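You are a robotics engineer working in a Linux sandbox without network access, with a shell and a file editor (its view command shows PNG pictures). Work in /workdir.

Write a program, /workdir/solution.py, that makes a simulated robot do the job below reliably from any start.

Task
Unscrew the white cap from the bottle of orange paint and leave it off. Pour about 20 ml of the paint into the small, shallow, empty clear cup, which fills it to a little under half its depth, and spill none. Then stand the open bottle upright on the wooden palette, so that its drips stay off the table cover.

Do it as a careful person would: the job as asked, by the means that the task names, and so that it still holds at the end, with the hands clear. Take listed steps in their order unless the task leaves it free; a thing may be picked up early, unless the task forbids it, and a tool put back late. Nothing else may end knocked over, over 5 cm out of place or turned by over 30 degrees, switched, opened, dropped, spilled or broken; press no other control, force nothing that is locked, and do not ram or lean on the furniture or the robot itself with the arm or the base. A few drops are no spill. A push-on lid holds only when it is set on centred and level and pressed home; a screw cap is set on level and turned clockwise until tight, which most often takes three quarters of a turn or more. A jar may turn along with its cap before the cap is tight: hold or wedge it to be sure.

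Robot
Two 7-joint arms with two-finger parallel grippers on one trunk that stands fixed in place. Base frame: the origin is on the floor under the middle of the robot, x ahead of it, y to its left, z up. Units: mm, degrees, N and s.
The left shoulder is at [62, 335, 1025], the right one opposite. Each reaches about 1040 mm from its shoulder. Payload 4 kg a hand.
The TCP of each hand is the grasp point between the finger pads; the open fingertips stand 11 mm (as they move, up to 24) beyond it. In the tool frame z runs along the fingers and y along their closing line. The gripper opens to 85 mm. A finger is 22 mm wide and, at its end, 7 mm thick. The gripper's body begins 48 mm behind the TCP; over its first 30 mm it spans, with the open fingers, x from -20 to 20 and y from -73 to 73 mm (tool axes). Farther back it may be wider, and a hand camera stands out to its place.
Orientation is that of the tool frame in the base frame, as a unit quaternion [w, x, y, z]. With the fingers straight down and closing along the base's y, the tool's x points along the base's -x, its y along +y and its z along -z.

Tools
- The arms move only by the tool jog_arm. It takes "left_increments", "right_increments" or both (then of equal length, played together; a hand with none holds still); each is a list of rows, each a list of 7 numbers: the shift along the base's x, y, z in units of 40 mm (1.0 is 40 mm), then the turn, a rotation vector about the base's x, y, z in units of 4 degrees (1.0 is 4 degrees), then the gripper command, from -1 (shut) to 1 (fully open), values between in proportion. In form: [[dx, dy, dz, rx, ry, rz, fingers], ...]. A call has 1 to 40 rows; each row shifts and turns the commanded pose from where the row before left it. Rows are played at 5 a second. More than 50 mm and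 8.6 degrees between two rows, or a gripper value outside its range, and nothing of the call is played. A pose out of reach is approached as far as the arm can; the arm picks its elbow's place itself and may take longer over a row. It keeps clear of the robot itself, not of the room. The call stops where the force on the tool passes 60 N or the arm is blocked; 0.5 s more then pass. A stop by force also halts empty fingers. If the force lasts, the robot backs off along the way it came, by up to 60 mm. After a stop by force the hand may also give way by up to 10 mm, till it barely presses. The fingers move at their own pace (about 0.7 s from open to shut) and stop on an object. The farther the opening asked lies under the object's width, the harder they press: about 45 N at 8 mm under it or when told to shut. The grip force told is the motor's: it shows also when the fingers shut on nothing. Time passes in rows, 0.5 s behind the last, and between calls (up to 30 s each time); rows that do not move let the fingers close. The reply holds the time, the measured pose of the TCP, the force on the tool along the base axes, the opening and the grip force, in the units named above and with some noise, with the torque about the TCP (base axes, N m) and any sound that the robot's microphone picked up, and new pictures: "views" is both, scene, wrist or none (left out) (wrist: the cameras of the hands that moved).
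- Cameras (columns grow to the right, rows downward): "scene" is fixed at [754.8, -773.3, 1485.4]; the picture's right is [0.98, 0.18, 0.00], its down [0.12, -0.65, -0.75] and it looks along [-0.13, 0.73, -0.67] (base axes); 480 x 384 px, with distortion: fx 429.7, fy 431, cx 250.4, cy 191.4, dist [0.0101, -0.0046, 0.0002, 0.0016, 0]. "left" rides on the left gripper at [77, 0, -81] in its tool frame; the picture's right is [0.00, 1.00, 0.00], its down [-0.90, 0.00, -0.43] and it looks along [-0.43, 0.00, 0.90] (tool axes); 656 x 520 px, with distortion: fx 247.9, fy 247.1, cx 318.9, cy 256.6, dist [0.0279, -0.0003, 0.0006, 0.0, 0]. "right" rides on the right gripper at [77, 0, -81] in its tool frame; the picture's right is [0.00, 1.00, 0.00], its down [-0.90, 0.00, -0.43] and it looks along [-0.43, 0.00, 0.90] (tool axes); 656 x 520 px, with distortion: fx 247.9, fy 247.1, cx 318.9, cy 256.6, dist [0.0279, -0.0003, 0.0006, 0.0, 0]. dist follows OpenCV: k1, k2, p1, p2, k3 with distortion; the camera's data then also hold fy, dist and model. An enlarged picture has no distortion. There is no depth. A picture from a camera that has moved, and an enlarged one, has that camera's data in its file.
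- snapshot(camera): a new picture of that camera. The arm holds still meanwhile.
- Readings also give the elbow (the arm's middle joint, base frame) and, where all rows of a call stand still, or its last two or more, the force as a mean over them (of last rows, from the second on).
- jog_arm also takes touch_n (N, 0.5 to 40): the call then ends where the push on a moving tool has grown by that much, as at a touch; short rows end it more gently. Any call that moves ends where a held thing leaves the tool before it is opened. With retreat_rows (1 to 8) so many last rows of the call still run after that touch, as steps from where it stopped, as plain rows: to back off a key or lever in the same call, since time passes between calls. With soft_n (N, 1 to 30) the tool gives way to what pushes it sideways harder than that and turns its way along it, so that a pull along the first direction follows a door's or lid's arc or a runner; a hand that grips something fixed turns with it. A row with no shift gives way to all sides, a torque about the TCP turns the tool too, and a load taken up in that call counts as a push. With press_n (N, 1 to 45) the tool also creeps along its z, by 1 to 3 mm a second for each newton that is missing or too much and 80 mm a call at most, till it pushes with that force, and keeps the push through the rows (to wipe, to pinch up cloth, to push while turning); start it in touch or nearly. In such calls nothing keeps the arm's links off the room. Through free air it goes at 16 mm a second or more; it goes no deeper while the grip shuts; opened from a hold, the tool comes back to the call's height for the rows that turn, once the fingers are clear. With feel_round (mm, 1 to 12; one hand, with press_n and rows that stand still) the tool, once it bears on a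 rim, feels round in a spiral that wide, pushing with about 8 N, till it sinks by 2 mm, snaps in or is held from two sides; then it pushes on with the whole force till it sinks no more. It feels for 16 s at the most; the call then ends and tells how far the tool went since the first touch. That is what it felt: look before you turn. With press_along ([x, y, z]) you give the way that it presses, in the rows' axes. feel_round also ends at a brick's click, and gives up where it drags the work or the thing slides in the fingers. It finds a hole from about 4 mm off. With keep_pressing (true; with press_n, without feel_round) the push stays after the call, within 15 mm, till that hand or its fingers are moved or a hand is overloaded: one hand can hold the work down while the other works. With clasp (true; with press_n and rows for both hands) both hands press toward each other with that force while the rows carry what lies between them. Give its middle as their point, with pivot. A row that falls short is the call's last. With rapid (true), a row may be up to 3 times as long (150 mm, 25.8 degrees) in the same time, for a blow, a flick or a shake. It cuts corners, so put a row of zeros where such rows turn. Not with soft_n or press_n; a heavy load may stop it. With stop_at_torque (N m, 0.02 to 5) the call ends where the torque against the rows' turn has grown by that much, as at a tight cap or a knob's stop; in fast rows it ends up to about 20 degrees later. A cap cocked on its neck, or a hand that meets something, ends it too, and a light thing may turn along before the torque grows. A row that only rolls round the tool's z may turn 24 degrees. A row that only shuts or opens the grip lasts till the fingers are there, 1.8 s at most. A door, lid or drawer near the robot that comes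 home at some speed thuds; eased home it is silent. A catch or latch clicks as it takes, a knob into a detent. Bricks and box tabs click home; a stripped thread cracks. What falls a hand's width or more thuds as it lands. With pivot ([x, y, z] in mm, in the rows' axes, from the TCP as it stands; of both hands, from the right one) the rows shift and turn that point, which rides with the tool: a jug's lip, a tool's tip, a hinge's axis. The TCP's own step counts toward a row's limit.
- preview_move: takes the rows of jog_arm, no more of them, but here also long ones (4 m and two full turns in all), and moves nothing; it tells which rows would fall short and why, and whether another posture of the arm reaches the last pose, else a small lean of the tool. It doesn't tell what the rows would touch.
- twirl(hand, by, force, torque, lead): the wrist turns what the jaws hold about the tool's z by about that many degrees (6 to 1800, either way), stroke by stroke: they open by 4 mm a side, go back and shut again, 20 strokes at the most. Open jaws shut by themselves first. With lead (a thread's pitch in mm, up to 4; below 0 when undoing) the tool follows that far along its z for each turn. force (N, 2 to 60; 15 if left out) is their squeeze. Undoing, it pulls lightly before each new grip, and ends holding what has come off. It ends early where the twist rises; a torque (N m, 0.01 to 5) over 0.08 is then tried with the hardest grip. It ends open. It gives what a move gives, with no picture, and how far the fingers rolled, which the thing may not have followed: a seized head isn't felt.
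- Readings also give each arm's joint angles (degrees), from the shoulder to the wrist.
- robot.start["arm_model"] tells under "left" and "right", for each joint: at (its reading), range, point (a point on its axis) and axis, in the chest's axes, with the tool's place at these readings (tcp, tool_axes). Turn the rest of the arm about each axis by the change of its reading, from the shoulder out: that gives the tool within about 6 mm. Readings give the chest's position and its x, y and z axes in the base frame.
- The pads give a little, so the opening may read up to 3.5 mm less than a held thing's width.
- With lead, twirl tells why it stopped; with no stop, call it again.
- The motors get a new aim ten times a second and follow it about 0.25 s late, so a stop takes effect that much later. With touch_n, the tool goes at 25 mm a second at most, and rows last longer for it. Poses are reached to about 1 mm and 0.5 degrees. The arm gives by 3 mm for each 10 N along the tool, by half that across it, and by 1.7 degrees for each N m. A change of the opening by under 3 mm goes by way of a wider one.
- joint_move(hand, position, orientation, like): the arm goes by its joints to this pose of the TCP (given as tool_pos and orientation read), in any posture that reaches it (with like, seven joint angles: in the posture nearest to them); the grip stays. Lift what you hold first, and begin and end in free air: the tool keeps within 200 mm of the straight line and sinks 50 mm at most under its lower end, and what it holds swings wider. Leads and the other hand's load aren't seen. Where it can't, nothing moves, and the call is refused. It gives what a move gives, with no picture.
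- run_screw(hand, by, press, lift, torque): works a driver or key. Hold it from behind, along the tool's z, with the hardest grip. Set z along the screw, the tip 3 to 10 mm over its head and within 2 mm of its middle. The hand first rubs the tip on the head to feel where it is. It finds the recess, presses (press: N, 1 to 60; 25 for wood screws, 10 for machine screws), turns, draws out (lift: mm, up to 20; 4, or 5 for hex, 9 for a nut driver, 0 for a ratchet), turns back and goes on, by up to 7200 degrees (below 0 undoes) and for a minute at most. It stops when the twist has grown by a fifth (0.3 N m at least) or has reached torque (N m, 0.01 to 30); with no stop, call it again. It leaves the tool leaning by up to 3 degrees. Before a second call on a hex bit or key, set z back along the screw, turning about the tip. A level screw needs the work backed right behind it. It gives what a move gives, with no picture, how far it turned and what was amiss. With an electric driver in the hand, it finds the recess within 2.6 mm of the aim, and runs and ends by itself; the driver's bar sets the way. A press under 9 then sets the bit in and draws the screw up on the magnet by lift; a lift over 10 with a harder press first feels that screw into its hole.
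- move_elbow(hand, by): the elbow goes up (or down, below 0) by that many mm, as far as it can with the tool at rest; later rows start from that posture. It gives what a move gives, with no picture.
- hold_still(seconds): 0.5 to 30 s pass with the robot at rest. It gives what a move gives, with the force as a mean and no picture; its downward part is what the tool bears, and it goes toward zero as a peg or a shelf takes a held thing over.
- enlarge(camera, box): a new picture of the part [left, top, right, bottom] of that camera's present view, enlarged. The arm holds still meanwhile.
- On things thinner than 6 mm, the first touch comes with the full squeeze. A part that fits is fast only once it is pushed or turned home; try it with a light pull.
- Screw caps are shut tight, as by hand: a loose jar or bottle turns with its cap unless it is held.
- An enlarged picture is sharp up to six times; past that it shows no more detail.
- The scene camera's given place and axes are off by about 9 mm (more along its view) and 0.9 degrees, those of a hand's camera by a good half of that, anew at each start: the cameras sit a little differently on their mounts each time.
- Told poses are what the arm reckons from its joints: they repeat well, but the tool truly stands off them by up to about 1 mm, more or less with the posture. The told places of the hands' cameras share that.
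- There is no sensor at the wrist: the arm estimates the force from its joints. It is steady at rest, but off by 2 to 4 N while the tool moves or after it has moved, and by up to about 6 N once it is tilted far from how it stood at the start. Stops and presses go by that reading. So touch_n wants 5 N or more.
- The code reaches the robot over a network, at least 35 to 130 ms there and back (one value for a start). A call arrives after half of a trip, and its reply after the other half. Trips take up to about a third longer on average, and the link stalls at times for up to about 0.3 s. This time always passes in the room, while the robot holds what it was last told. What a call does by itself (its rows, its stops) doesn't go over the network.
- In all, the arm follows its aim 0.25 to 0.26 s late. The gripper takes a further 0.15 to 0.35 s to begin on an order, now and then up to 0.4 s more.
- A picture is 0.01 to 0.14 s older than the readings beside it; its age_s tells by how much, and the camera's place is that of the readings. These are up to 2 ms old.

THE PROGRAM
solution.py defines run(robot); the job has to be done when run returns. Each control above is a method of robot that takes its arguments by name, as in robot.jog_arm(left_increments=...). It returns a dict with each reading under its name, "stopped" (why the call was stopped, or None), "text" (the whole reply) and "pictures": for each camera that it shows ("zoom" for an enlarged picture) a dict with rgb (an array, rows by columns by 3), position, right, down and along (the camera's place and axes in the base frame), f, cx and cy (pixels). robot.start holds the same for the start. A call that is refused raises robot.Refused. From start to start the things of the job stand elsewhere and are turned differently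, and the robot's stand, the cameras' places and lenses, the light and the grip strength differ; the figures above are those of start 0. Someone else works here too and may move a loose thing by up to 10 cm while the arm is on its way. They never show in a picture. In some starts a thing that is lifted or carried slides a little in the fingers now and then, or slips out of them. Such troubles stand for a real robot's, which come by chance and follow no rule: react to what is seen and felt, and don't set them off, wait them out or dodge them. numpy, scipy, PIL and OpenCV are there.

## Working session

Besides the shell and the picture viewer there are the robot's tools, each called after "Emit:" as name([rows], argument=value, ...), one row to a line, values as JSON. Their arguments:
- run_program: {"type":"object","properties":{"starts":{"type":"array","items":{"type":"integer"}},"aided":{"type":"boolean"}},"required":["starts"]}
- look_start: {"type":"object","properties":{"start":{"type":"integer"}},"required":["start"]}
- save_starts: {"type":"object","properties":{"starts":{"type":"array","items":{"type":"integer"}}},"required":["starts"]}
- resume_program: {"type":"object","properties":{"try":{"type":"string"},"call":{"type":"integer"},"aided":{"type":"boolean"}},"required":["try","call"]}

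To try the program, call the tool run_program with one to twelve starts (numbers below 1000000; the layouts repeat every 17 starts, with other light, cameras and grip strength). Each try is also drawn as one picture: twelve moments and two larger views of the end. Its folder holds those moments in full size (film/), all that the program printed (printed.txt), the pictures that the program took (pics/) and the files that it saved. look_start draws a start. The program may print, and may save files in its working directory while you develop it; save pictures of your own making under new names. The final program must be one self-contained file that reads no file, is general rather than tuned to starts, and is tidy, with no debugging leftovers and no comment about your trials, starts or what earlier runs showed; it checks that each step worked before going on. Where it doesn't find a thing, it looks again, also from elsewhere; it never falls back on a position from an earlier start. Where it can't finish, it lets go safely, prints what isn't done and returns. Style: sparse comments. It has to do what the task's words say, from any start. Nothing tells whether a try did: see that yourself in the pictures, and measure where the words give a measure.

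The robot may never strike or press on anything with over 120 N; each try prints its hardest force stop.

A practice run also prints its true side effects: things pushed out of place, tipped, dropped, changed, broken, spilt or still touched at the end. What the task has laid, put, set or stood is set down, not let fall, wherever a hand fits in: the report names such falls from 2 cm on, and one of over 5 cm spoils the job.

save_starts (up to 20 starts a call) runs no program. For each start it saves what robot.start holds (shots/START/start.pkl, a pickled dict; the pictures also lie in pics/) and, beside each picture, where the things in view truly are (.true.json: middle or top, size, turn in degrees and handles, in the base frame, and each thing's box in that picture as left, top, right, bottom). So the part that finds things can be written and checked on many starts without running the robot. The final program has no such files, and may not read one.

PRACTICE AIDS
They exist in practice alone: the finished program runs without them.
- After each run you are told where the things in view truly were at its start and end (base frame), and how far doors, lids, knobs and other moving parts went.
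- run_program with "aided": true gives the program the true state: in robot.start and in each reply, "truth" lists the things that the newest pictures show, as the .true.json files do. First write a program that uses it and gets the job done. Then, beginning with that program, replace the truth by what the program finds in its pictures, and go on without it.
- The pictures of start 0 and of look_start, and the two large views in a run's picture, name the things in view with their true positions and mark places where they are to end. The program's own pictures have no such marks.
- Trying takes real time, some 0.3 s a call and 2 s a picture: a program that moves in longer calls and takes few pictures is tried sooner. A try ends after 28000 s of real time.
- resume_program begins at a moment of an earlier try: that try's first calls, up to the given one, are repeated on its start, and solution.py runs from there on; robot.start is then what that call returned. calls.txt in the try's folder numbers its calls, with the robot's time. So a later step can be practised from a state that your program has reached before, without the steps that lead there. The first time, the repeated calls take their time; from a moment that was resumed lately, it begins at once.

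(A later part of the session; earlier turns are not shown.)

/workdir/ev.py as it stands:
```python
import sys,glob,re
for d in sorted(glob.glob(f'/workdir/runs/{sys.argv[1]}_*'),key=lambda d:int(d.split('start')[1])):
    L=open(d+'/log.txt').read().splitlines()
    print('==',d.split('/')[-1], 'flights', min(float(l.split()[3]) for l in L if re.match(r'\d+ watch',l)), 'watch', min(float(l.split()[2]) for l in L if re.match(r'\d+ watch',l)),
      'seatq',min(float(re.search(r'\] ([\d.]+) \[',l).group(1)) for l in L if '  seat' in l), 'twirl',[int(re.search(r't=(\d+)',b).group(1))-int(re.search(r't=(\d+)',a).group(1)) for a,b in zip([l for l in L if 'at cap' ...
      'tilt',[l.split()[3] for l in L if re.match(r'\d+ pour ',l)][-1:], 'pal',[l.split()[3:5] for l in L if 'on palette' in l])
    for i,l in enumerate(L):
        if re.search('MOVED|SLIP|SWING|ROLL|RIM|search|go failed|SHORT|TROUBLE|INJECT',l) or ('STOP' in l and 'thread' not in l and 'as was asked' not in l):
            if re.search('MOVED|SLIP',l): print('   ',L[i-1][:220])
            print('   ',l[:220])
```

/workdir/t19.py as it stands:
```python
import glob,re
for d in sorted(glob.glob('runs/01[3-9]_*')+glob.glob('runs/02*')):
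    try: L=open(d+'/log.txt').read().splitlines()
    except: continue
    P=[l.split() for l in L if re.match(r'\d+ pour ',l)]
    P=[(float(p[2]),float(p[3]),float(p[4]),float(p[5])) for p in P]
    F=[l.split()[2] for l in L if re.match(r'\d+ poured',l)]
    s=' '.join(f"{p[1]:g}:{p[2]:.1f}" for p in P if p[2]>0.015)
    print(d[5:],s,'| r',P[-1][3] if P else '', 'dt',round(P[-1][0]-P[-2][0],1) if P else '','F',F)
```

Emit:
run_program(starts=[100,108,111,102,103,105,107,109], aided=true)

```text
start 100: the program ran to its end; ended at 264 s after 236 calls; force stops 0; side effects: none; picture: runs/018_start100/film.png
truly, at the start (base frame, mm): paint bottle middle [718.0, 112.0, 829.0], turned 56.0 degrees; portion cup middle [849.0, 56.0, 775.0], turned -139.0 degrees; paint palette middle [819.0, -276.0, 762.0], turned 133.0 degrees; round brush middle [572.0, 326.0, 828.0], turned -45.0 degrees; small rinse cup middle [595.0, 303.0, 790.0], turned 135.0 degrees; bottle cap middle [718.0, 112.0, 892.0], turned 56.0 degrees; white wine glass middle [698.0, 213.0, 835.0], turned 135.0 degrees
truly, at the end (base frame, mm): paint bottle middle [817.0, -278.0, 833.0], turned -35.0 degrees; portion cup middle [849.0, 56.0, 775.0], turned -139.0 degrees; paint palette middle [819.0, -276.0, 762.0], turned 133.0 degrees; white wine glass middle [698.0, 213.0, 835.0], turned 135.0 degrees; cup lid middle [788.0, 238.0, 789.0], turned 58.0 degrees; round brush middle [572.0, 326.0, 828.0], turned -45.0 degrees; cup lid middle [829.0, 184.0, 784.0], turned 22.0 degrees; small rinse cup middle [595.0, 303.0, 790.0], turned 135.0 degrees; cup of black paint middle [788.0, 238.0, 774.0], turned 58.0 degrees; bottle cap middle [510.0, 217.0, 769.0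], turned -42.0 degrees; small cup of black paint middle [829.0, 184.0, 771.0], turned 22.0 degrees; easel arm middle [955.0, 296.0, 1079.0], turned to 63.0 degrees (shut 26.0, open 100.0); cup lid middle [1040.0, -171.0, 791.0], turned 20.0 degrees; cup of mauve paint middle [1040.0, -171.0, 775.0], turned 20.0 degrees; table easel middle [1026.0, 195.0, 960.0], turned -44.0 degrees; sunset painting middle [1043.0, 180.0, 1030.0], turned -44.0 degrees
truly, parts that move: easel arm turns from 26 (shut) to 100 (open) degrees: 63 at the start, 63 to 63 on the way, 63 at the end; easel arm turns from 26 (shut) to 100 (open) degrees: 63 at the start, 63 to 63 on the way, 63 at the end; easel arm turns from 26 (shut) to 100 (open) degrees: 63 at the start, 63 to 63 on the way, 63 at the end
Done: the cap is off, the cup holds about 19.7 ml and the bottle stands on the palette.

start 108: the program ran to its end; ended at 226 s after 199 calls; force stops 0; side effects: none; picture: runs/018_start108/film.png
truly, at the start (base frame, mm): paint bottle middle [654.0, -121.0, 829.0], turned 118.0 degrees; portion cup middle [634.0, 79.0, 775.0], turned 18.0 degrees; paint palette middle [771.0, -290.0, 762.0], turned 135.0 degrees; white wine glass middle [592.0, 178.0, 835.0], turned 135.0 degrees; bottle cap middle [654.0, -121.0, 892.0], turned 118.0 degrees; round brush middle [466.0, 291.0, 828.0], turned -45.0 degrees; small rinse cup middle [489.0, 268.0, 790.0], turned 135.0 degrees; cup lid middle [682.0, 203.0, 789.0], turned 58.0 degrees; cup of black paint middle [682.0, 203.0, 774.0], turned 58.0 degrees; cup lid middle [723.0, 149.0, 784.0], turned 22.0 degrees; small cup of black paint middle [723.0, 149.0, 771.0], turned 22.0 degrees
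truly, at the end (base frame, mm): paint bottle middle [770.0, -294.0, 833.0], turned 65.0 degrees; portion cup middle [634.0, 79.0, 775.0], turned 18.0 degrees; paint palette middle [771.0, -290.0, 762.0], turned 135.0 degrees; bottle cap middle [435.0, 121.0, 769.0], turned 27.0 degrees; white wine glass middle [592.0, 178.0, 835.0], turned 135.0 degrees; cup lid middle [934.0, -207.0, 791.0], turned 20.0 degrees; cup of mauve paint middle [934.0, -207.0, 775.0], turned 20.0 degrees; round brush middle [466.0, 291.0, 828.0], turned -45.0 degrees; small rinse cup middle [489.0, 268.0, 790.0], turned 135.0 degrees; cup lid middle [682.0, 203.0, 789.0], turned 58.0 degrees; cup lid middle [723.0, 149.0, 784.0], turned 22.0 degrees; cup of black paint middle [682.0, 203.0, 774.0], turned 58.0 degrees; small cup of black paint middle [723.0, 149.0, 771.0], turned 22.0 degrees; cup lid middle [962.0, -33.0, 761.0], turned -119.0 degrees; cup lid middle [906.0, 15.0, 761.0], turned 177.0 degrees
truly, parts that move: easel arm turns from 26 (shut) to 100 (open) degrees: 63 at the start, 63 to 63 on the way, 63 at the end
Done: the cap is off, the cup holds about 21.1 ml and the bottle stands on the palette.

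start 111: the program ran to its end; ended at 218 s after 214 calls; force stops 0; side effects: none; picture: runs/018_start111/film.png
truly, at the start (base frame, mm): paint bottle middle [933.0, -105.0, 829.0], turned -75.0 degrees; portion cup middle [647.0, -1.0, 775.0], turned 45.0 degrees; paint palette middle [841.0, -290.0, 762.0], turned 135.0 degrees; round brush middle [537.0, 291.0, 828.0], turned -45.0 degrees; white wine glass middle [662.0, 178.0, 835.0], turned 135.0 degrees; small rinse cup middle [559.0, 268.0, 790.0], turned 135.0 degrees; cup lid middle [753.0, 203.0, 789.0], turned 58.0 degrees; cup of black paint middle [753.0, 203.0, 774.0], turned 58.0 degrees
truly, at the end (base frame, mm): paint bottle middle [841.0, -291.0, 833.0], turned -91.0 degrees; portion cup middle [647.0, -1.0, 775.0], turned 45.0 degrees; paint palette middle [841.0, -290.0, 762.0], turned 135.0 degrees; white wine glass middle [662.0, 178.0, 835.0], turned 135.0 degrees; cup lid middle [1005.0, -207.0, 791.0], turned 20.0 degrees; cup of mauve paint middle [1005.0, -207.0, 775.0], turned 20.0 degrees; round brush middle [537.0, 291.0, 828.0], turned -45.0 degrees; bottle cap middle [476.0, 159.0, 769.0], turned 88.0 degrees; small rinse cup middle [559.0, 268.0, 790.0], turned 135.0 degrees; cup of black paint middle [753.0, 203.0, 774.0], turned 58.0 degrees; small cup of black paint middle [793.0, 149.0, 771.0], turned 22.0 degrees; easel arm middle [920.0, 260.0, 1079.0], turned to 63.0 degrees (shut 26.0, open 100.0); table easel middle [991.0, 159.0, 960.0], turned -44.0 degrees; sunset painting middle [1007.0, 145.0, 1030.0], turned -44.0 degrees; cup lid middle [976.0, 15.0, 761.0], turned 177.0 degrees; cup lid middle [1033.0, -33.0, 761.0], turned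 -119.0 degrees
truly, parts that move: easel arm turns from 26 (shut) to 100 (open) degrees: 63 at the start, 63 to 63 on the way, 63 at the end; easel arm turns from 26 (shut) to 100 (open) degrees: 63 at the start, 63 to 63 on the way, 63 at the end; easel arm turns from 26 (shut) to 100 (open) degrees: 63 at the start, 63 to 63 on the way, 63 at the end
Done: the cap is off, the cup holds about 20.6 ml and the bottle stands on the palette.

start 102: the program ran to its end; ended at 253 s after 220 calls; force stops 0; side effects: none; picture: runs/018_start102/film.png
truly, at the start (base frame, mm): paint bottle middle [880.0, -79.0, 829.0], turned -34.0 degrees; portion cup middle [791.0, -3.0, 775.0], turned -156.0 degrees; paint palette middle [754.0, -315.0, 762.0], turned -47.0 degrees; round brush middle [466.0, 291.0, 828.0], turned -45.0 degrees; white wine glass middle [592.0, 178.0, 835.0], turned 135.0 degrees; small rinse cup middle [489.0, 268.0, 790.0], turned 135.0 degrees; cup lid middle [682.0, 203.0, 789.0], turned 58.0 degrees; cup of black paint middle [682.0, 203.0, 774.0], turned 58.0 degrees; cup lid middle [723.0, 149.0, 784.0], turned 22.0 degrees; small cup of black paint middle [723.0, 149.0, 771.0], turned 22.0 degrees; cup lid middle [634.0, 412.0, 791.0], turned -81.0 degrees
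truly, at the end (base frame, mm): paint bottle middle [734.0, -221.0, 833.0], turned -55.0 degrees; portion cup middle [791.0, -3.0, 775.0], turned -156.0 degrees; paint palette middle [754.0, -315.0, 762.0], turned -47.0 degrees; easel arm middle [849.0, 260.0, 1079.0], turned to 63.0 degrees (shut 26.0, open 100.0); easel arm middle [842.0, 396.0, 1083.0], turned to 63.0 degrees (shut 26.0, open 100.0); white wine glass middle [592.0, 178.0, 835.0], turned 135.0 degrees; cup lid middle [934.0, -207.0, 791.0], turned 20.0 degrees; round brush middle [466.0, 291.0, 828.0], turned -45.0 degrees; cup lid middle [634.0, 412.0, 791.0], turned -81.0 degrees; cup lid middle [682.0, 203.0, 789.0], turned 58.0 degrees; cup of mauve paint middle [934.0, -207.0, 775.0], turned 20.0 degrees; sunset painting middle [929.0, 479.0, 1059.0], turned -144.0 degrees; sunset painting middle [937.0, 145.0, 1030.0], turned -44.0 degrees; small rinse cup middle [489.0, 268.0, 790.0], turned 135.0 degrees; cup of lime paint middle [634.0, 412.0, 775.0], turned -81.0 degrees; cup of black paint middle [682.0, 203.0, 774.0], turned 58.0 degrees
truly, parts that move: easel arm turns from 26 (shut) to 100 (open) degrees: 63 at the start, 63 to 63 on the way, 63 at the end; easel arm turns from 26 (shut) to 100 (open) degrees: 63 at the start, 63 to 63 on the way, 63 at the end; easel arm turns from 26 (shut) to 100 (open) degrees: 63 at the start, 63 to 63 on the way, 63 at the end
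Trouble: the palette is not to be found
Not done: standing the bottle on the palette.

start 103: the program ran to its end; ended at 232 s after 214 calls; force stops 0; side effects: none; picture: runs/018_start103/film.png
truly, at the start (base frame, mm): paint bottle middle [826.0, 27.0, 829.0], turned 163.0 degrees; portion cup middle [705.0, 95.0, 775.0], turned -175.0 degrees; paint palette middle [806.0, -255.0, 762.0], turned 135.0 degrees; round brush middle [501.0, 326.0, 828.0], turned -45.0 degrees; white wine glass middle [627.0, 213.0, 835.0], turned 135.0 degrees; small rinse cup middle [524.0, 303.0, 790.0], turned 135.0 degrees; cup lid middle [717.0, 238.0, 789.0], turned 58.0 degrees; cup of black paint middle [717.0, 238.0, 774.0], turned 58.0 degrees; bottle cap middle [826.0, 27.0, 892.0], turned 163.0 degrees
truly, at the end (base frame, mm): paint bottle middle [806.0, -257.0, 833.0], turned 153.0 degrees; portion cup middle [705.0, 95.0, 775.0], turned -175.0 degrees; paint palette middle [806.0, -255.0, 762.0], turned 135.0 degrees; white wine glass middle [627.0, 213.0, 835.0], turned 135.0 degrees; bottle cap middle [454.0, 185.0, 769.0], turned -58.0 degrees; cup lid middle [969.0, -171.0, 791.0], turned 20.0 degrees; cup of mauve paint middle [969.0, -171.0, 775.0], turned 20.0 degrees; round brush middle [501.0, 326.0, 828.0], turned -45.0 degrees; small rinse cup middle [524.0, 303.0, 790.0], turned 135.0 degrees; cup lid middle [717.0, 238.0, 789.0], turned 58.0 degrees; cup lid middle [758.0, 184.0, 784.0], turned 22.0 degrees; cup of black paint middle [717.0, 238.0, 774.0], turned 58.0 degrees; small cup of black paint middle [758.0, 184.0, 771.0], turned 22.0 degrees; cup lid middle [997.0, 3.0, 761.0], turned -119.0 degrees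; cup lid middle [941.0, 51.0, 761.0], turned 177.0 degrees
truly, parts that move: easel arm turns from 26 (shut) to 100 (open) degrees: 63 at the start, 63 to 63 on the way, 63 at the end; easel arm turns from 26 (shut) to 100 (open) degrees: 63 at the start, 63 to 63 on the way, 63 at the end; easel arm turns from 26 (shut) to 100 (open) degrees: 63 at the start, 63 to 63 on the way, 63 at the end
Done: the cap is off, the cup holds about 20.9 ml and the bottle stands on the palette.

start 105: the program ran to its end; ended at 261 s after 221 calls; force stops 0; side effects: none; picture: runs/018_start105/film.png
truly, at the start (base frame, mm): paint bottle middle [655.0, -54.0, 829.0], turned 134.0 degrees; portion cup middle [567.0, 136.0, 775.0], turned -127.0 degrees; paint palette middle [774.0, -308.0, 762.0], turned -44.0 degrees; white wine glass middle [627.0, 213.0, 835.0], turned 135.0 degrees; bottle cap middle [655.0, -54.0, 892.0], turned 134.0 degrees; round brush middle [501.0, 326.0, 828.0], turned -45.0 degrees; small rinse cup middle [524.0, 303.0, 790.0], turned 135.0 degrees; cup lid middle [717.0, 238.0, 789.0], turned 58.0 degrees; cup of black paint middle [717.0, 238.0, 774.0], turned 58.0 degrees
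truly, at the end (base frame, mm): paint bottle middle [772.0, -307.0, 833.0], turned 65.0 degrees; portion cup middle [567.0, 136.0, 775.0], turned -127.0 degrees; paint palette middle [774.0, -308.0, 762.0], turned -44.0 degrees; white wine glass middle [627.0, 213.0, 835.0], turned 135.0 degrees; bottle cap middle [438.0, 194.0, 769.0], turned 54.0 degrees; cup lid middle [717.0, 238.0, 789.0], turned 58.0 degrees; round brush middle [501.0, 326.0, 828.0], turned -45.0 degrees; small rinse cup middle [524.0, 303.0, 790.0], turned 135.0 degrees; cup lid middle [969.0, -171.0, 791.0], turned 20.0 degrees; cup of black paint middle [717.0, 238.0, 774.0], turned 58.0 degrees; small cup of black paint middle [758.0, 184.0, 771.0], turned 22.0 degrees; cup of mauve paint middle [969.0, -171.0, 775.0], turned 20.0 degrees; table easel middle [956.0, 195.0, 960.0], turned -44.0 degrees; sunset painting middle [972.0, 180.0, 1030.0], turned -44.0 degrees; cup lid middle [891.0, 113.0, 761.0], turned 136.0 degrees
truly, parts that move: easel arm turns from 26 (shut) to 100 (open) degrees: 63 at the start, 63 to 63 on the way, 63 at the end
Done: the cap is off, the cup holds about 18.7 ml and the bottle stands on the palette.

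start 107: the program ran to its end; ended at 229 s after 212 calls; force stops 0; side effects: none; picture: runs/018_start107/film.png
truly, at the start (base frame, mm): paint bottle middle [751.0, 0.0, 829.0], turned 68.0 degrees; portion cup middle [747.0, -115.0, 775.0], turned 44.0 degrees; paint palette middle [841.0, -290.0, 762.0], turned 135.0 degrees; round brush middle [537.0, 291.0, 828.0], turned -45.0 degrees; white wine glass middle [662.0, 178.0, 835.0], turned 135.0 degrees; small rinse cup middle [559.0, 268.0, 790.0], turned 135.0 degrees; bottle cap middle [751.0, 0.0, 892.0], turned 68.0 degrees
truly, at the end (base frame, mm): paint bottle middle [843.0, -294.0, 833.0], turned 24.0 degrees; portion cup middle [747.0, -115.0, 775.0], turned 44.0 degrees; paint palette middle [841.0, -290.0, 762.0], turned 135.0 degrees; white wine glass middle [662.0, 178.0, 835.0], turned 135.0 degrees; cup lid middle [1005.0, -207.0, 791.0], turned 20.0 degrees; cup of mauve paint middle [1005.0, -207.0, 775.0], turned 20.0 degrees; cup lid middle [753.0, 203.0, 789.0], turned 58.0 degrees; round brush middle [537.0, 291.0, 828.0], turned -45.0 degrees; cup lid middle [793.0, 149.0, 784.0], turned 22.0 degrees; small rinse cup middle [559.0, 268.0, 790.0], turned 135.0 degrees; bottle cap middle [466.0, 174.0, 769.0], turned -164.0 degrees; cup of black paint middle [753.0, 203.0, 774.0], turned 58.0 degrees; small cup of black paint middle [793.0, 149.0, 771.0], turned 22.0 degrees; easel arm middle [920.0, 260.0, 1079.0], turned to 63.0 degrees (shut 26.0, open 100.0); table easel middle [991.0, 159.0, 960.0], turned -44.0 degrees; sunset painting middle [1007.0, 145.0, 1030.0], turned -44.0 degrees
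truly, parts that move: easel arm turns from 26 (shut) to 100 (open) degrees: 63 at the start, 63 to 63 on the way, 63 at the end; easel arm turns from 26 (shut) to 100 (open) degrees: 63 at the start, 63 to 63 on the way, 63 at the end; easel arm turns from 26 (shut) to 100 (open) degrees: 63 at the start, 63 to 63 on the way, 63 at the end
Done: the cap is off, the cup holds about 20.4 ml and the bottle stands on the palette.

start 109: the program ran to its end; ended at 271 s after 233 calls; force stops 0; side effects: none; picture: runs/018_start109/film.png
truly, at the start (base frame, mm): paint bottle middle [480.0, -342.0, 829.0], turned 108.0 degrees; portion cup middle [666.0, -540.0, 775.0], turned -30.0 degrees; paint palette middle [440.0, -750.0, 762.0], turned 90.0 degrees; bottle cap middle [480.0, -342.0, 892.0], turned 108.0 degrees; white wine glass middle [644.0, -292.0, 835.0], turned 90.0 degrees; round brush middle [635.0, -124.0, 828.0], turned -90.0 degrees; small rinse cup middle [635.0, -156.0, 790.0], turned 90.0 degrees; cup lid middle [717.0, -405.0, 784.0], turned -23.0 degrees
truly, at the end (base frame, mm): paint bottle middle [519.0, -702.0, 833.0], turned -12.0 degrees; portion cup middle [666.0, -540.0, 775.0], turned -30.0 degrees; paint palette middle [440.0, -750.0, 762.0], turned 90.0 degrees; cup lid middle [615.0, -806.0, 791.0], turned -25.0 degrees; cup of mauve paint middle [615.0, -806.0, 775.0], turned -25.0 degrees; white wine glass middle [644.0, -292.0, 835.0], turned 90.0 degrees; round brush middle [635.0, -124.0, 828.0], turned -90.0 degrees; cup lid middle [752.0, -629.0, 761.0], turned 132.0 degrees; cup lid middle [757.0, -703.0, 761.0], turned -164.0 degrees; cup lid middle [760.0, -549.0, 761.0], turned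 91.0 degrees; bottle cap middle [550.0, -114.0, 769.0], turned 15.0 degrees; small rinse cup middle [635.0, -156.0, 790.0], turned 90.0 degrees; table easel middle [864.0, -538.0, 960.0], turned -89.0 degrees; cup lid middle [717.0, -405.0, 784.0], turned -23.0 degrees; sunset painting middle [865.0, -560.0, 1030.0], turned -89.0 degrees; small cup of black paint middle [717.0, -405.0, 771.0], turned -23.0 degrees
truly, parts that move: easel arm turns from 26 (shut) to 100 (open) degrees: 63 at the start, 63 to 63 on the way, 63 at the end; easel arm turns from 26 (shut) to 100 (open) degrees: 63 at the start, 63 to 63 on the way, 63 at the end; easel arm turns from 26 (shut) to 100 (open) degrees: 63 at the start, 63 to 63 on the way, 63 at the end
Trouble: the palette is not to be found
Not done: standing the bottle on the palette.
```

```bash
cd /workdir; python3 ev.py 018 | cut -c1-200 | grep -v "^ *[0-9]* *relook"; for n in 102 109; do echo; sed -n '/INJECT stand_on/,$p' runs/018_start$n/log.txt | grep -v "seat\|glass" | cut -c1-170; done; python3 t19.py | grep 018
```

```text
== 018_start100 flights 40.0 watch 49.58 seatq 0.39 twirl [29] tilt ['81.80'] pal [['149.99', '0.00']]
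    39   seat [3.7, -0.2, 18.4, -0.6] 0.40 [r t=78 p=[674.  95. 853.] j=[  9.  74.  -6.  73.  78. -70. -31.] F=[0. 2. 2.] op=62.4 ez=1145] TRUE [718.0, 112.0, 829.0] 0
    39 SLIP
    56   seat [-2.2, -0.1, 14.6, -1.1] 0.39 [r t=94 p=[675. 101. 849.] j=[  9.  74.  -6.  73.  79. -68. -31.] F=[ 1.  2. -2.] op=62.0 ez=1142] TRUE [718.0, 112.0, 829.0] 0
    56 SLIP
== 018_start102 flights 36.73 watch 16.48 seatq 0.4 twirl [13] tilt ['82.20'] pal [['102.94', '51.23']]
    16 INJECT uncap bottle (-70, -60)
    20 MOVED bottle
    85 INJECT pour cup (-90, -30)
    87 MOVED cup
    189 INJECT stand_on_palette palette (-20, 90)
    215 search palette [756.6, -294.3] -1.01
    216 search palette [756.6, -294.0] -1.00
    218 search palette [756.6, -294.2] -1.01
    218 TROUBLE , line 1296, in stand_on_palette
        self.search("palette", self.places["palette"], 150)
      File "solution.py", line 985, in search
== 018_start103 flights 40.0 watch 29.6 seatq 0.47 twirl [13] tilt ['81.80'] pal [['128.98', '0.00']]
    18 INJECT approach bottle (10, -95)
    20 MOVED bottle
    82 INJECT carry_to_pour cup (40, -85)
    85 MOVED cup
    192 INJECT carry_to_palette palette (-90, 20)
== 018_start105 flights 40.0 watch 48.33 seatq 0.46 twirl [28] tilt ['81.40'] pal [['130.32', '0.00']]
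    16 INJECT uncap bottle (90, 20)
    16 INJECT uncap glass (60, -60)
    21 STOP jog_arm stopped in row 9 (right hand): the arm was blocked (hand on something outside); the commanded pose is now the measured one
    28 STOP jog_arm stopped in row 9 (right hand): the arm was blocked (hand on something outside); the commanded pose is now the measured one
    32 search bottle [656.5, -56.9] 0.41
    49 MOVED glass
    80 INJECT carry_to_pour cup (-70, -60)
    83 MOVED cup
    199 INJECT carry_to_palette palette (70, 60)
== 018_start107 flights 40.0 watch 47.08 seatq 0.5 twirl [13] tilt ['81.80'] pal [['128.20', '0.00']]
    18 INJECT approach bottle (-90, 30)
    20 MOVED bottle
    71 INJECT pour cup (-90, 40)
    74 MOVED cup
    190 INJECT carry_to_palette palette (-60, -60)
== 018_start108 flights 40.0 watch 47.08 seatq 0.42 twirl [28] tilt ['81.80'] pal [['113.53', '0.00']]
== 018_start109 flights 40.0 watch 42.5 seatq 0.44 twirl [28] tilt ['81.40'] pal [['68.04', '55.97']]
    16 INJECT uncap bottle (-30, -90)
    20 MOVED bottle
    81 INJECT carry_to_pour cup (-95, 10)
    84 MOVED cup
    198 INJECT stand_on_palette palette (80, 50)
    229 search palette [412.1, -703.8] -1.32
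    230 search palette [412.1, -703.8] -1.32
    231 search palette [412.1, -703.8] -1.32
    231 TROUBLE , line 1296, in stand_on_palette
        self.search("palette", self.places["palette"], 150)
      File "solution.py", line 985, in search
== 018_start111 flights 40.0 watch 36.2 seatq 0.36 twirl [13] tilt ['81.80'] pal [['112.73', '0.00']]

189 INJECT stand_on_palette palette (-20, 90)
189 route [[778.8, -87.3, -10.0], [734.4, -222.4, -10.0]]
189 watch 45.58 40.00
190 fly [l t=226 p=[ 576.  204. 1049.] j=[-36.  29. -38.  93. -34.  54.  91.] F=[ 0.  0. -0.] op=85.3 ez=1396]
205 set down [r t=237 p=[ 730. -222.  850.] j=[ 27.  66.   5. 111. -35. -79.  -2.] F=[0. 2. 2.] op=60.1 ez=1195] TRUE [731.0, -220.0, 845.0] 2
210 standing [736.7, -221.9] 0.43
213 on palette 102.94 51.23
213 watch 50.83 40.00
214 fly [l t=247 p=[ 516.  149. 1053.] j=[-51.  22. -55. 119. -66.  34. 114.] F=[ 0.  0. -1.] op=85.3 ez=1416]
215 search palette [756.6, -294.3] -1.01
215 watch 50.83 40.00
216 search palette [756.6, -294.0] -1.00
216 watch 34.52 40.00
217 fly [l t=250 p=[ 638.  301. 1113.] j=[-35.  42. -36.  57. -23.  85.  88.] F=[0. 1. 0.] op=85.3 ez=1339]
218 search palette [756.6, -294.2] -1.01
218 TROUBLE , line 1296, in stand_on_palette
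    self.search("palette", self.places["palette"], 150)
    ~~~~~~~~~~~^^^^^^^^^^^^^^^^^^^^^^^^^^^^^^^^^^^^^^^^
  File "solution.py", line 985, in search
    raise Trouble(f"the {name} is not to be found")
<run_path>.Trouble: the palette is not to be found


198 INJECT stand_on_palette palette (80, 50)
198 route [[613.0, -605.3, -40.0], [518.4, -702.1, -70.0]]
198 watch 49.58 40.00
200 fly [l t=243 p=[ 566. -274. 1053.] j=[ 22.  54. -28.  50. -34.  53.  78.] F=[1. 3. 2.] op=85.1 ez=1272]
219 set down [r t=257 p=[ 517. -698.  838.] j=[ -26.   70.  -17.  117.  -50. -100.    5.] F=[0. 1. 4.] op=62.0 ez=1169] TRUE [519.0, -701.0, 846.0] 0
224 standing [519.9, -705.7] 0.54
227 on palette 68.04 55.97
227 watch 42.50 40.00
228 fly [l t=267 p=[ 486. -194. 1118.] j=[ 11.  32. -35.  84. -43.  36.  79.] F=[2. 2. 2.] op=85.1 ez=1385]
229 search palette [412.1, -703.8] -1.32
229 watch 42.50 40.00
230 search palette [412.1, -703.8] -1.32
230 watch 42.50 40.00
231 search palette [412.1, -703.8] -1.32
231 TROUBLE , line 1296, in stand_on_palette
    self.search("palette", self.places["palette"], 150)
    ~~~~~~~~~~~^^^^^^^^^^^^^^^^^^^^^^^^^^^^^^^^^^^^^^^^
  File "solution.py", line 985, in search
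    raise Trouble(f"the {name} is not to be found")
<run_path>.Trouble: the palette is not to be found

018_start100 79:0.7 79.4:2.0 79.8:3.2 80.2:4.7 80.2:6.3 80.2:6.9 80.6:7.0 81:8.9 81.4:10.9 81.4:12.8 81.4:14.3 81.4:15.0 81.8:16.9 81.8:17.2 81.8:19.5 | r 1.15 dt 1.2 F ['19.68']
018_start102 79:0.9 79.4:2.1 79.8:2.4 80.2:3.9 80.6:6.2 80.6:7.0 80.6:8.8 80.6:10.5 80.6:10.9 81:12.3 81.4:14.3 81.4:14.6 81.8:16.3 82.2:18.1 | r 1.42 dt 1.3 F ['20.55']
018_start103 79:0.5 79.4:1.7 79.8:2.7 80.2:3.7 80.6:5.6 80.6:6.8 80.6:8.5 80.6:9.1 80.6:10.8 80.6:10.9 81:12.5 81.4:13.9 81.4:14.9 81.4:16.6 81.4:17.1 81.8:18.9 | r 1.03 dt 1.1 F ['20.94']
018_start105 79:0.1 79.4:1.9 79.8:3.1 79.8:4.1 79.8:6.6 79.8:7.0 79.8:7.1 80.2:7.1 80.6:8.9 81:9.9 81:10.8 81.4:12.9 81.4:13.9 81.4:15.3 81.4:17.3 | r 1.55 dt 1.1 F ['18.69']
018_start107 79:0.4 79.4:2.2 79.8:3.3 79.8:4.6 79.8:6.4 79.8:6.5 80.2:6.7 80.6:6.8 81:8.6 81.4:10.4 81.4:12.2 81.4:13.6 81.4:14.6 81.4:15.6 81.8:17.0 81.8:18.9 | r 1.5 dt 1.1 F ['20.42']
018_start108 79:0.1 79.4:1.9 79.8:3.1 79.8:2.9 80.2:5.8 80.2:7.2 80.2:8.5 80.2:8.8 80.6:10.9 80.6:10.9 81:12.8 81.4:15.0 81.4:15.6 81.4:17.1 81.8:19.4 | r 1.74 dt 1.1 F ['21.11']
018_start109 79:1.2 79.4:1.8 79.8:2.9 80.2:3.8 80.6:6.0 80.6:6.9 80.6:8.6 80.6:9.8 80.6:10.6 81:12.2 81.4:13.2 81.4:15.1 81.4:16.6 81.4:17.9 | r 1.17 dt 1.2 F ['19.73']
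018_start111 79:0.1 79.4:1.6 79.8:2.6 79.8:3.0 80.2:5.0 80.2:6.4 80.2:7.1 80.6:7.6 81:8.8 81.4:10.8 81.4:12.6 81.4:14.3 81.4:15.3 81.4:16.9 81.4:17.2 81.8:18.9 | r 0.9 dt 1.0 F ['20.60']
```

```bash
cd /workdir && sed -n 1,70p runs/018_start100/log.txt | cut -c1-220 | grep -v "glass\|cup l"; echo; sed -n 8,40p runs/018_start105/log.txt | cut -c1-200
```

```text
7 fingers [-4.6, 3.7, -8.3] 0.39
7 survey [l t=12 p=[ 500.  339. 1090.] j=[125. -13. 147.  97. -31.  71.  94.] F=[ 1. -2. -0.] op=85.3 ez=1435]
14 fingers [-0.9, 0.5, 4.5] 0.35
14 survey [r t=24 p=[ 500. -323. 1091.] j=[102. -50.  74.  99.  29.  65.  33.] F=[-0.  1. -1.] op=85.3 ez=1301]
15 found bottle [717.1, 112.3] 0.55 TRUE [718.0, 112.0, 829.0] 0
15 found cup [848.2, 58.7] 0.10 TRUE [849.0, 56.0, 775.0] 0
15 found palette [818.1, -277.1] 0.99 TRUE [819.0, -276.0, 762.0] 0
16 staged [r t=52 p=[ 680.  -22. 1090.] j=[  0.  48.   0.  78.  89. -78. -54.] F=[ 1.  1. -1.] op=85.3 ez=1307] [l t=52 p=[ 500.  338. 1090.] j=[-24.  12.   2.  96. -38.  74.  98.] F=[ 2. -0. -2.] op=85.3 ez=1436]
16 watch 50.58 40.00
17 fly [l t=56 p=[ 427.  158. 1038.] j=[-53. -14. -72. 120. -12.  34.  -6.] F=[-1. -1. -2.] op=85.3 ez=1431]
18 fly [r t=58 p=[704.  40. 983.] j=[  5.  61.  -2.  73.  84. -73. -47.] F=[ 1.  2. -1.] op=85.3 ez=1232]
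20   relook bottle lr [718.5, 112.8] 0.55 1.47 TRUE [718.0, 112.0, 829.0] 0
20   relook cup r [866.4, 42.0] 0.02 24.69 TRUE [849.0, 56.0, 775.0] 0
23   relook bottle lr [718.6, 112.8] 0.62 0.05 TRUE [718.0, 112.0, 829.0] 0
23   relook cup r [851.2, 57.7] 0.15 3.12 TRUE [849.0, 56.0, 775.0] 0
26   relook bottle lr [718.5, 112.7] 0.61 0.15 TRUE [718.0, 112.0, 829.0] 0
26   relook cup r [805.1, 52.2] 0.02 43.59 TRUE [849.0, 56.0, 775.0] 0
30 closed [r t=67 p=[718. 109. 834.] j=[ 11.  79.  -4.  60.  80. -68. -40.] F=[-1.  1.  1.] op=61.6 ez=1104] [0.0, -0.5, -0.4, -0.0] TRUE [718.0, 112.0, 829.0] 0
31   seat [0.3, -0.0, 0.4, -1.1] 0.42 [r t=67 p=[718. 109. 834.] j=[ 11.  79.  -4.  60.  80. -68. -40.] F=[-1.  1.  1.] op=61.6 ez=1104] TRUE [718.0, 112.0, 829.0] 0
31 route [[718.5, 112.7, 80.0], [629.0, 84.8, 80.0]]
31 watch 52.08 40.00
33 fly [l t=75 p=[ 361.   55. 1034.] j=[ -57.  -16. -116.  117.   39.   45.  -94.] F=[-1.  0. -4.] op=85.3 ez=1429]
36   seat [0.3, 0.2, 0.8, -1.5] 0.43 [r t=76 p=[717. 109. 849.] j=[ 11.  78.  -4.  61.  80. -68. -40.] F=[ 1.  2. -4.] op=61.6 ez=1116] TRUE [718.0, 112.0, 829.0] 0
39   seat [3.7, -0.2, 18.4, -0.6] 0.40 [r t=78 p=[674.  95. 853.] j=[  9.  74.  -6.  73.  78. -70. -31.] F=[0. 2. 2.] op=62.4 ez=1145] TRUE [718.0, 112.0, 829.0] 0
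39 SLIP
40 set down [r t=80 p=[673.  95. 853.] j=[  9.  73.  -6.  74.  78. -69. -30.] F=[1. 3. 4.] op=62.4 ez=1147] TRUE [718.0, 112.0, 829.0] 0
45   relook bottle lr [675.6, 104.2] 0.62 1.59 TRUE [718.0, 112.0, 829.0] 0
48   relook bottle lr [675.7, 104.2] 0.57 0.06 TRUE [718.0, 112.0, 829.0] 0
52 closed [r t=91 p=[675. 100. 835.] j=[  9.  76.  -6.  72.  78. -69. -30.] F=[ 1.  1. -1.] op=62.0 ez=1130] [-0.0, -0.2, 0.1, -0.0] TRUE [718.0, 112.0, 829.0] 0
53   seat [-1.2, -0.0, -0.0, -0.5] 0.43 [r t=91 p=[675. 100. 835.] j=[  9.  76.  -6.  72.  78. -69. -30.] F=[ 1.  1. -1.] op=62.0 ez=1130] TRUE [718.0, 112.0, 829.0] 0
53 route [[675.7, 104.2, 80.0], [629.0, 84.8, 80.0]]
53 watch 52.08 40.00
56   seat [-2.2, -0.1, 14.6, -1.1] 0.39 [r t=94 p=[675. 101. 849.] j=[  9.  74.  -6.  73.  79. -68. -31.] F=[ 1.  2. -2.] op=62.0 ez=1142] TRUE [718.0, 112.0, 829.0] 0
56 SLIP
57 set down [r t=95 p=[675. 101. 849.] j=[  9.  74.  -6.  73.  79. -69. -31.] F=[1. 3. 1.] op=62.0 ez=1141] TRUE [718.0, 112.0, 829.0] 0
61   relook bottle lr [676.5, 104.0] 0.62 1.66 TRUE [718.0, 112.0, 829.0] 0
64   relook bottle lr [676.6, 103.9] 0.57 0.14 TRUE [718.0, 112.0, 829.0] 0
68 closed [r t=104 p=[676. 100. 834.] j=[ 10.  76.  -6.  72.  78. -69. -30.] F=[ 1.  3. -1.] op=62.0 ez=1130] [-0.0, -0.4, -1.1, -0.0] TRUE [718.0, 112.0, 829.0] 0
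69   seat [-1.0, 0.0, 0.1, -0.3] 0.42 [r t=104 p=[676. 100. 834.] j=[ 10.  76.  -6.  72.  78. -69. -30.] F=[ 1.  3. -1.] op=62.0 ez=1130] TRUE [718.0, 112.0, 829.0] 0
69 route [[676.6, 103.9, 80.0], [629.0, 84.8, 80.0]]
69 watch 52.08 40.00
72   seat [-0.9, 0.2, 0.0, -0.4] 0.43 [r t=107 p=[676. 100. 849.] j=[  9.  74.  -6.  73.  78. -69. -31.] F=[ 0.  2. -4.] op=62.0 ez=1143] TRUE [718.0, 112.0, 829.0] 0
75   seat [-0.8, 0.2, 0.1, -0.4] 0.42 [r t=109 p=[652.  90. 851.] j=[  8.  72.  -6.  79.  78. -70. -27.] F=[ 1.  1. -4.] op=62.0 ez=1156] TRUE [718.0, 112.0, 829.0] 0
78   seat [-1.0, 0.2, 0.6, -0.3] 0.43 [r t=110 p=[628.  81. 850.] j=[  8.  70.  -7.  85.  76. -70. -22.] F=[-0.  2. -4.] op=62.0 ez=1167] TRUE [718.0, 112.0, 829.0] 0
79   relook palette l [844.0, -289.1] 0.75 28.55 TRUE [819.0, -276.0, 762.0] 0
81 set down [r t=114 p=[628.  81. 834.] j=[  8.  73.  -7.  84.  76. -71. -21.] F=[-1.  2. -1.] op=62.0 ez=1151] TRUE [718.0, 112.0, 829.0] 0
82 fly [l t=118 p=[629.  84. 999.] j=[-148.  -49. -148.   44.  -23.   92.   13.] F=[ 0. -1.  0.] op=85.3 ez=1299]

15 found palette [770.5, -307.8] 0.99 TRUE [774.0, -308.0, 762.0] 0
16 staged [r t=49 p=[ 650.  -74. 1090.] j=[ 48.  34.   2. 110. -66. -65.  32.] F=[-1.  4. -3.] op=85.3 ez=1375] [l t=49 p=[ 501.  284. 1090.] j=[-18.  12.   1.  96. -38.  72.  96.] F=[-2.  2. -1.] op=
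16 INJECT uncap bottle (90, 20)
16 INJECT uncap glass (60, -60)
16 watch 48.33 40.00
17 fly [l t=52 p=[ 543.  192. 1084.] j=[ -8.   8.  -4. 108. -49.  46.  82.] F=[-2.  1. -2.] op=85.3 ez=1442]
18 fly [r t=56 p=[698. -94. 984.] j=[  0.  48.   1. 108.  54. -70. -20.] F=[ 0. -0. -4.] op=85.3 ez=1305]
20   relook bottle lr [656.2, -57.8] 0.23 91.80 TRUE [655.0, -54.0, 829.0] 0
20   relook glass lr [630.1, 212.8] 0.06 85.03 TRUE [627.0, 213.0, 835.0] 0
20   relook cup lr [680.6, 223.3] 0.01 142.63 TRUE [567.0, 136.0, 775.0] 0
21 STOP jog_arm stopped in row 9 (right hand): the arm was blocked (hand on something outside); the commanded pose is now the measured one
24 watch 48.33 40.00
25 fly [r t=66 p=[697. -93. 984.] j=[  2.  48.   3. 108.  54. -71. -20.] F=[ 1.  1. -4.] op=85.3 ez=1304]
27   relook bottle lr [656.4, -58.0] 0.23 91.61 TRUE [656.0, -54.0, 829.0] 0
27   relook glass lr [630.4, 212.6] 0.06 84.79 TRUE [627.0, 213.0, 835.0] 0
27   relook cup lr [680.6, 223.3] 0.01 142.67 TRUE [567.0, 136.0, 775.0] 0
28 STOP jog_arm stopped in row 9 (right hand): the arm was blocked (hand on something outside); the commanded pose is now the measured one
31 watch 57.50 40.00
32 search bottle [656.5, -56.9] 0.41
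32 watch 52.08 40.00
33 fly [l t=77 p=[ 536.  184. 1036.] j=[-12.  16.  -6. 107. -52.  52. 101.] F=[-2.  2. -1.] op=85.3 ez=1429]
34 fly [r t=79 p=[ 619. -121.  984.] j=[ -4.  47.   7. 114.  70. -82. -20.] F=[ 0.  1. -2.] op=85.3 ez=1312]
36   relook bottle lr [656.1, -55.5] 0.53 1.42 TRUE [656.0, -54.0, 829.0] 0
36   relook glass lr [629.0, 212.4] 0.05 85.54 TRUE [627.0, 213.0, 835.0] 0
36   relook cup lr [568.5, 133.3] 0.05 1.45 TRUE [567.0, 136.0, 775.0] 0
39   relook bottle lr [655.7, -55.2] 0.64 0.52 TRUE [656.0, -54.0, 829.0] 0
39   relook glass lr [631.1, 211.9] 0.03 83.73 TRUE [627.0, 213.0, 835.0] 0
39   relook cup lr [568.2, 134.7] 0.09 0.56 TRUE [567.0, 136.0, 775.0] 0
42   relook bottle lr [655.6, -55.1] 0.62 0.12 TRUE [656.0, -54.0, 829.0] 0
42   relook glass lr [630.2, 211.6] 0.03 84.20 TRUE [627.0, 213.0, 835.0] 0
42   relook cup lr [568.1, 134.2] 0.10 0.87 TRUE [567.0, 136.0, 775.0] 0
46 closed [r t=88 p=[654. -60. 834.] j=[  2.  68.   3. 103.  60. -82.  -9.] F=[ 2.  1. -5.] op=60.1 ez=1179] [0.0, 0.5, -0.2, -0.0] TRUE [656.0, -53.0, 829.0] 0
47   seat [0.3, -0.0, 0.2, -0.5] 0.46 [r t=88 p=[654. -60. 834.] j=[  2.  68.   3. 103.  60. -82.  -9.] F=[ 2.  1. -5.] op=60.1 ez=1179] TRUE [656.0, -53.0, 829.0] 0
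```

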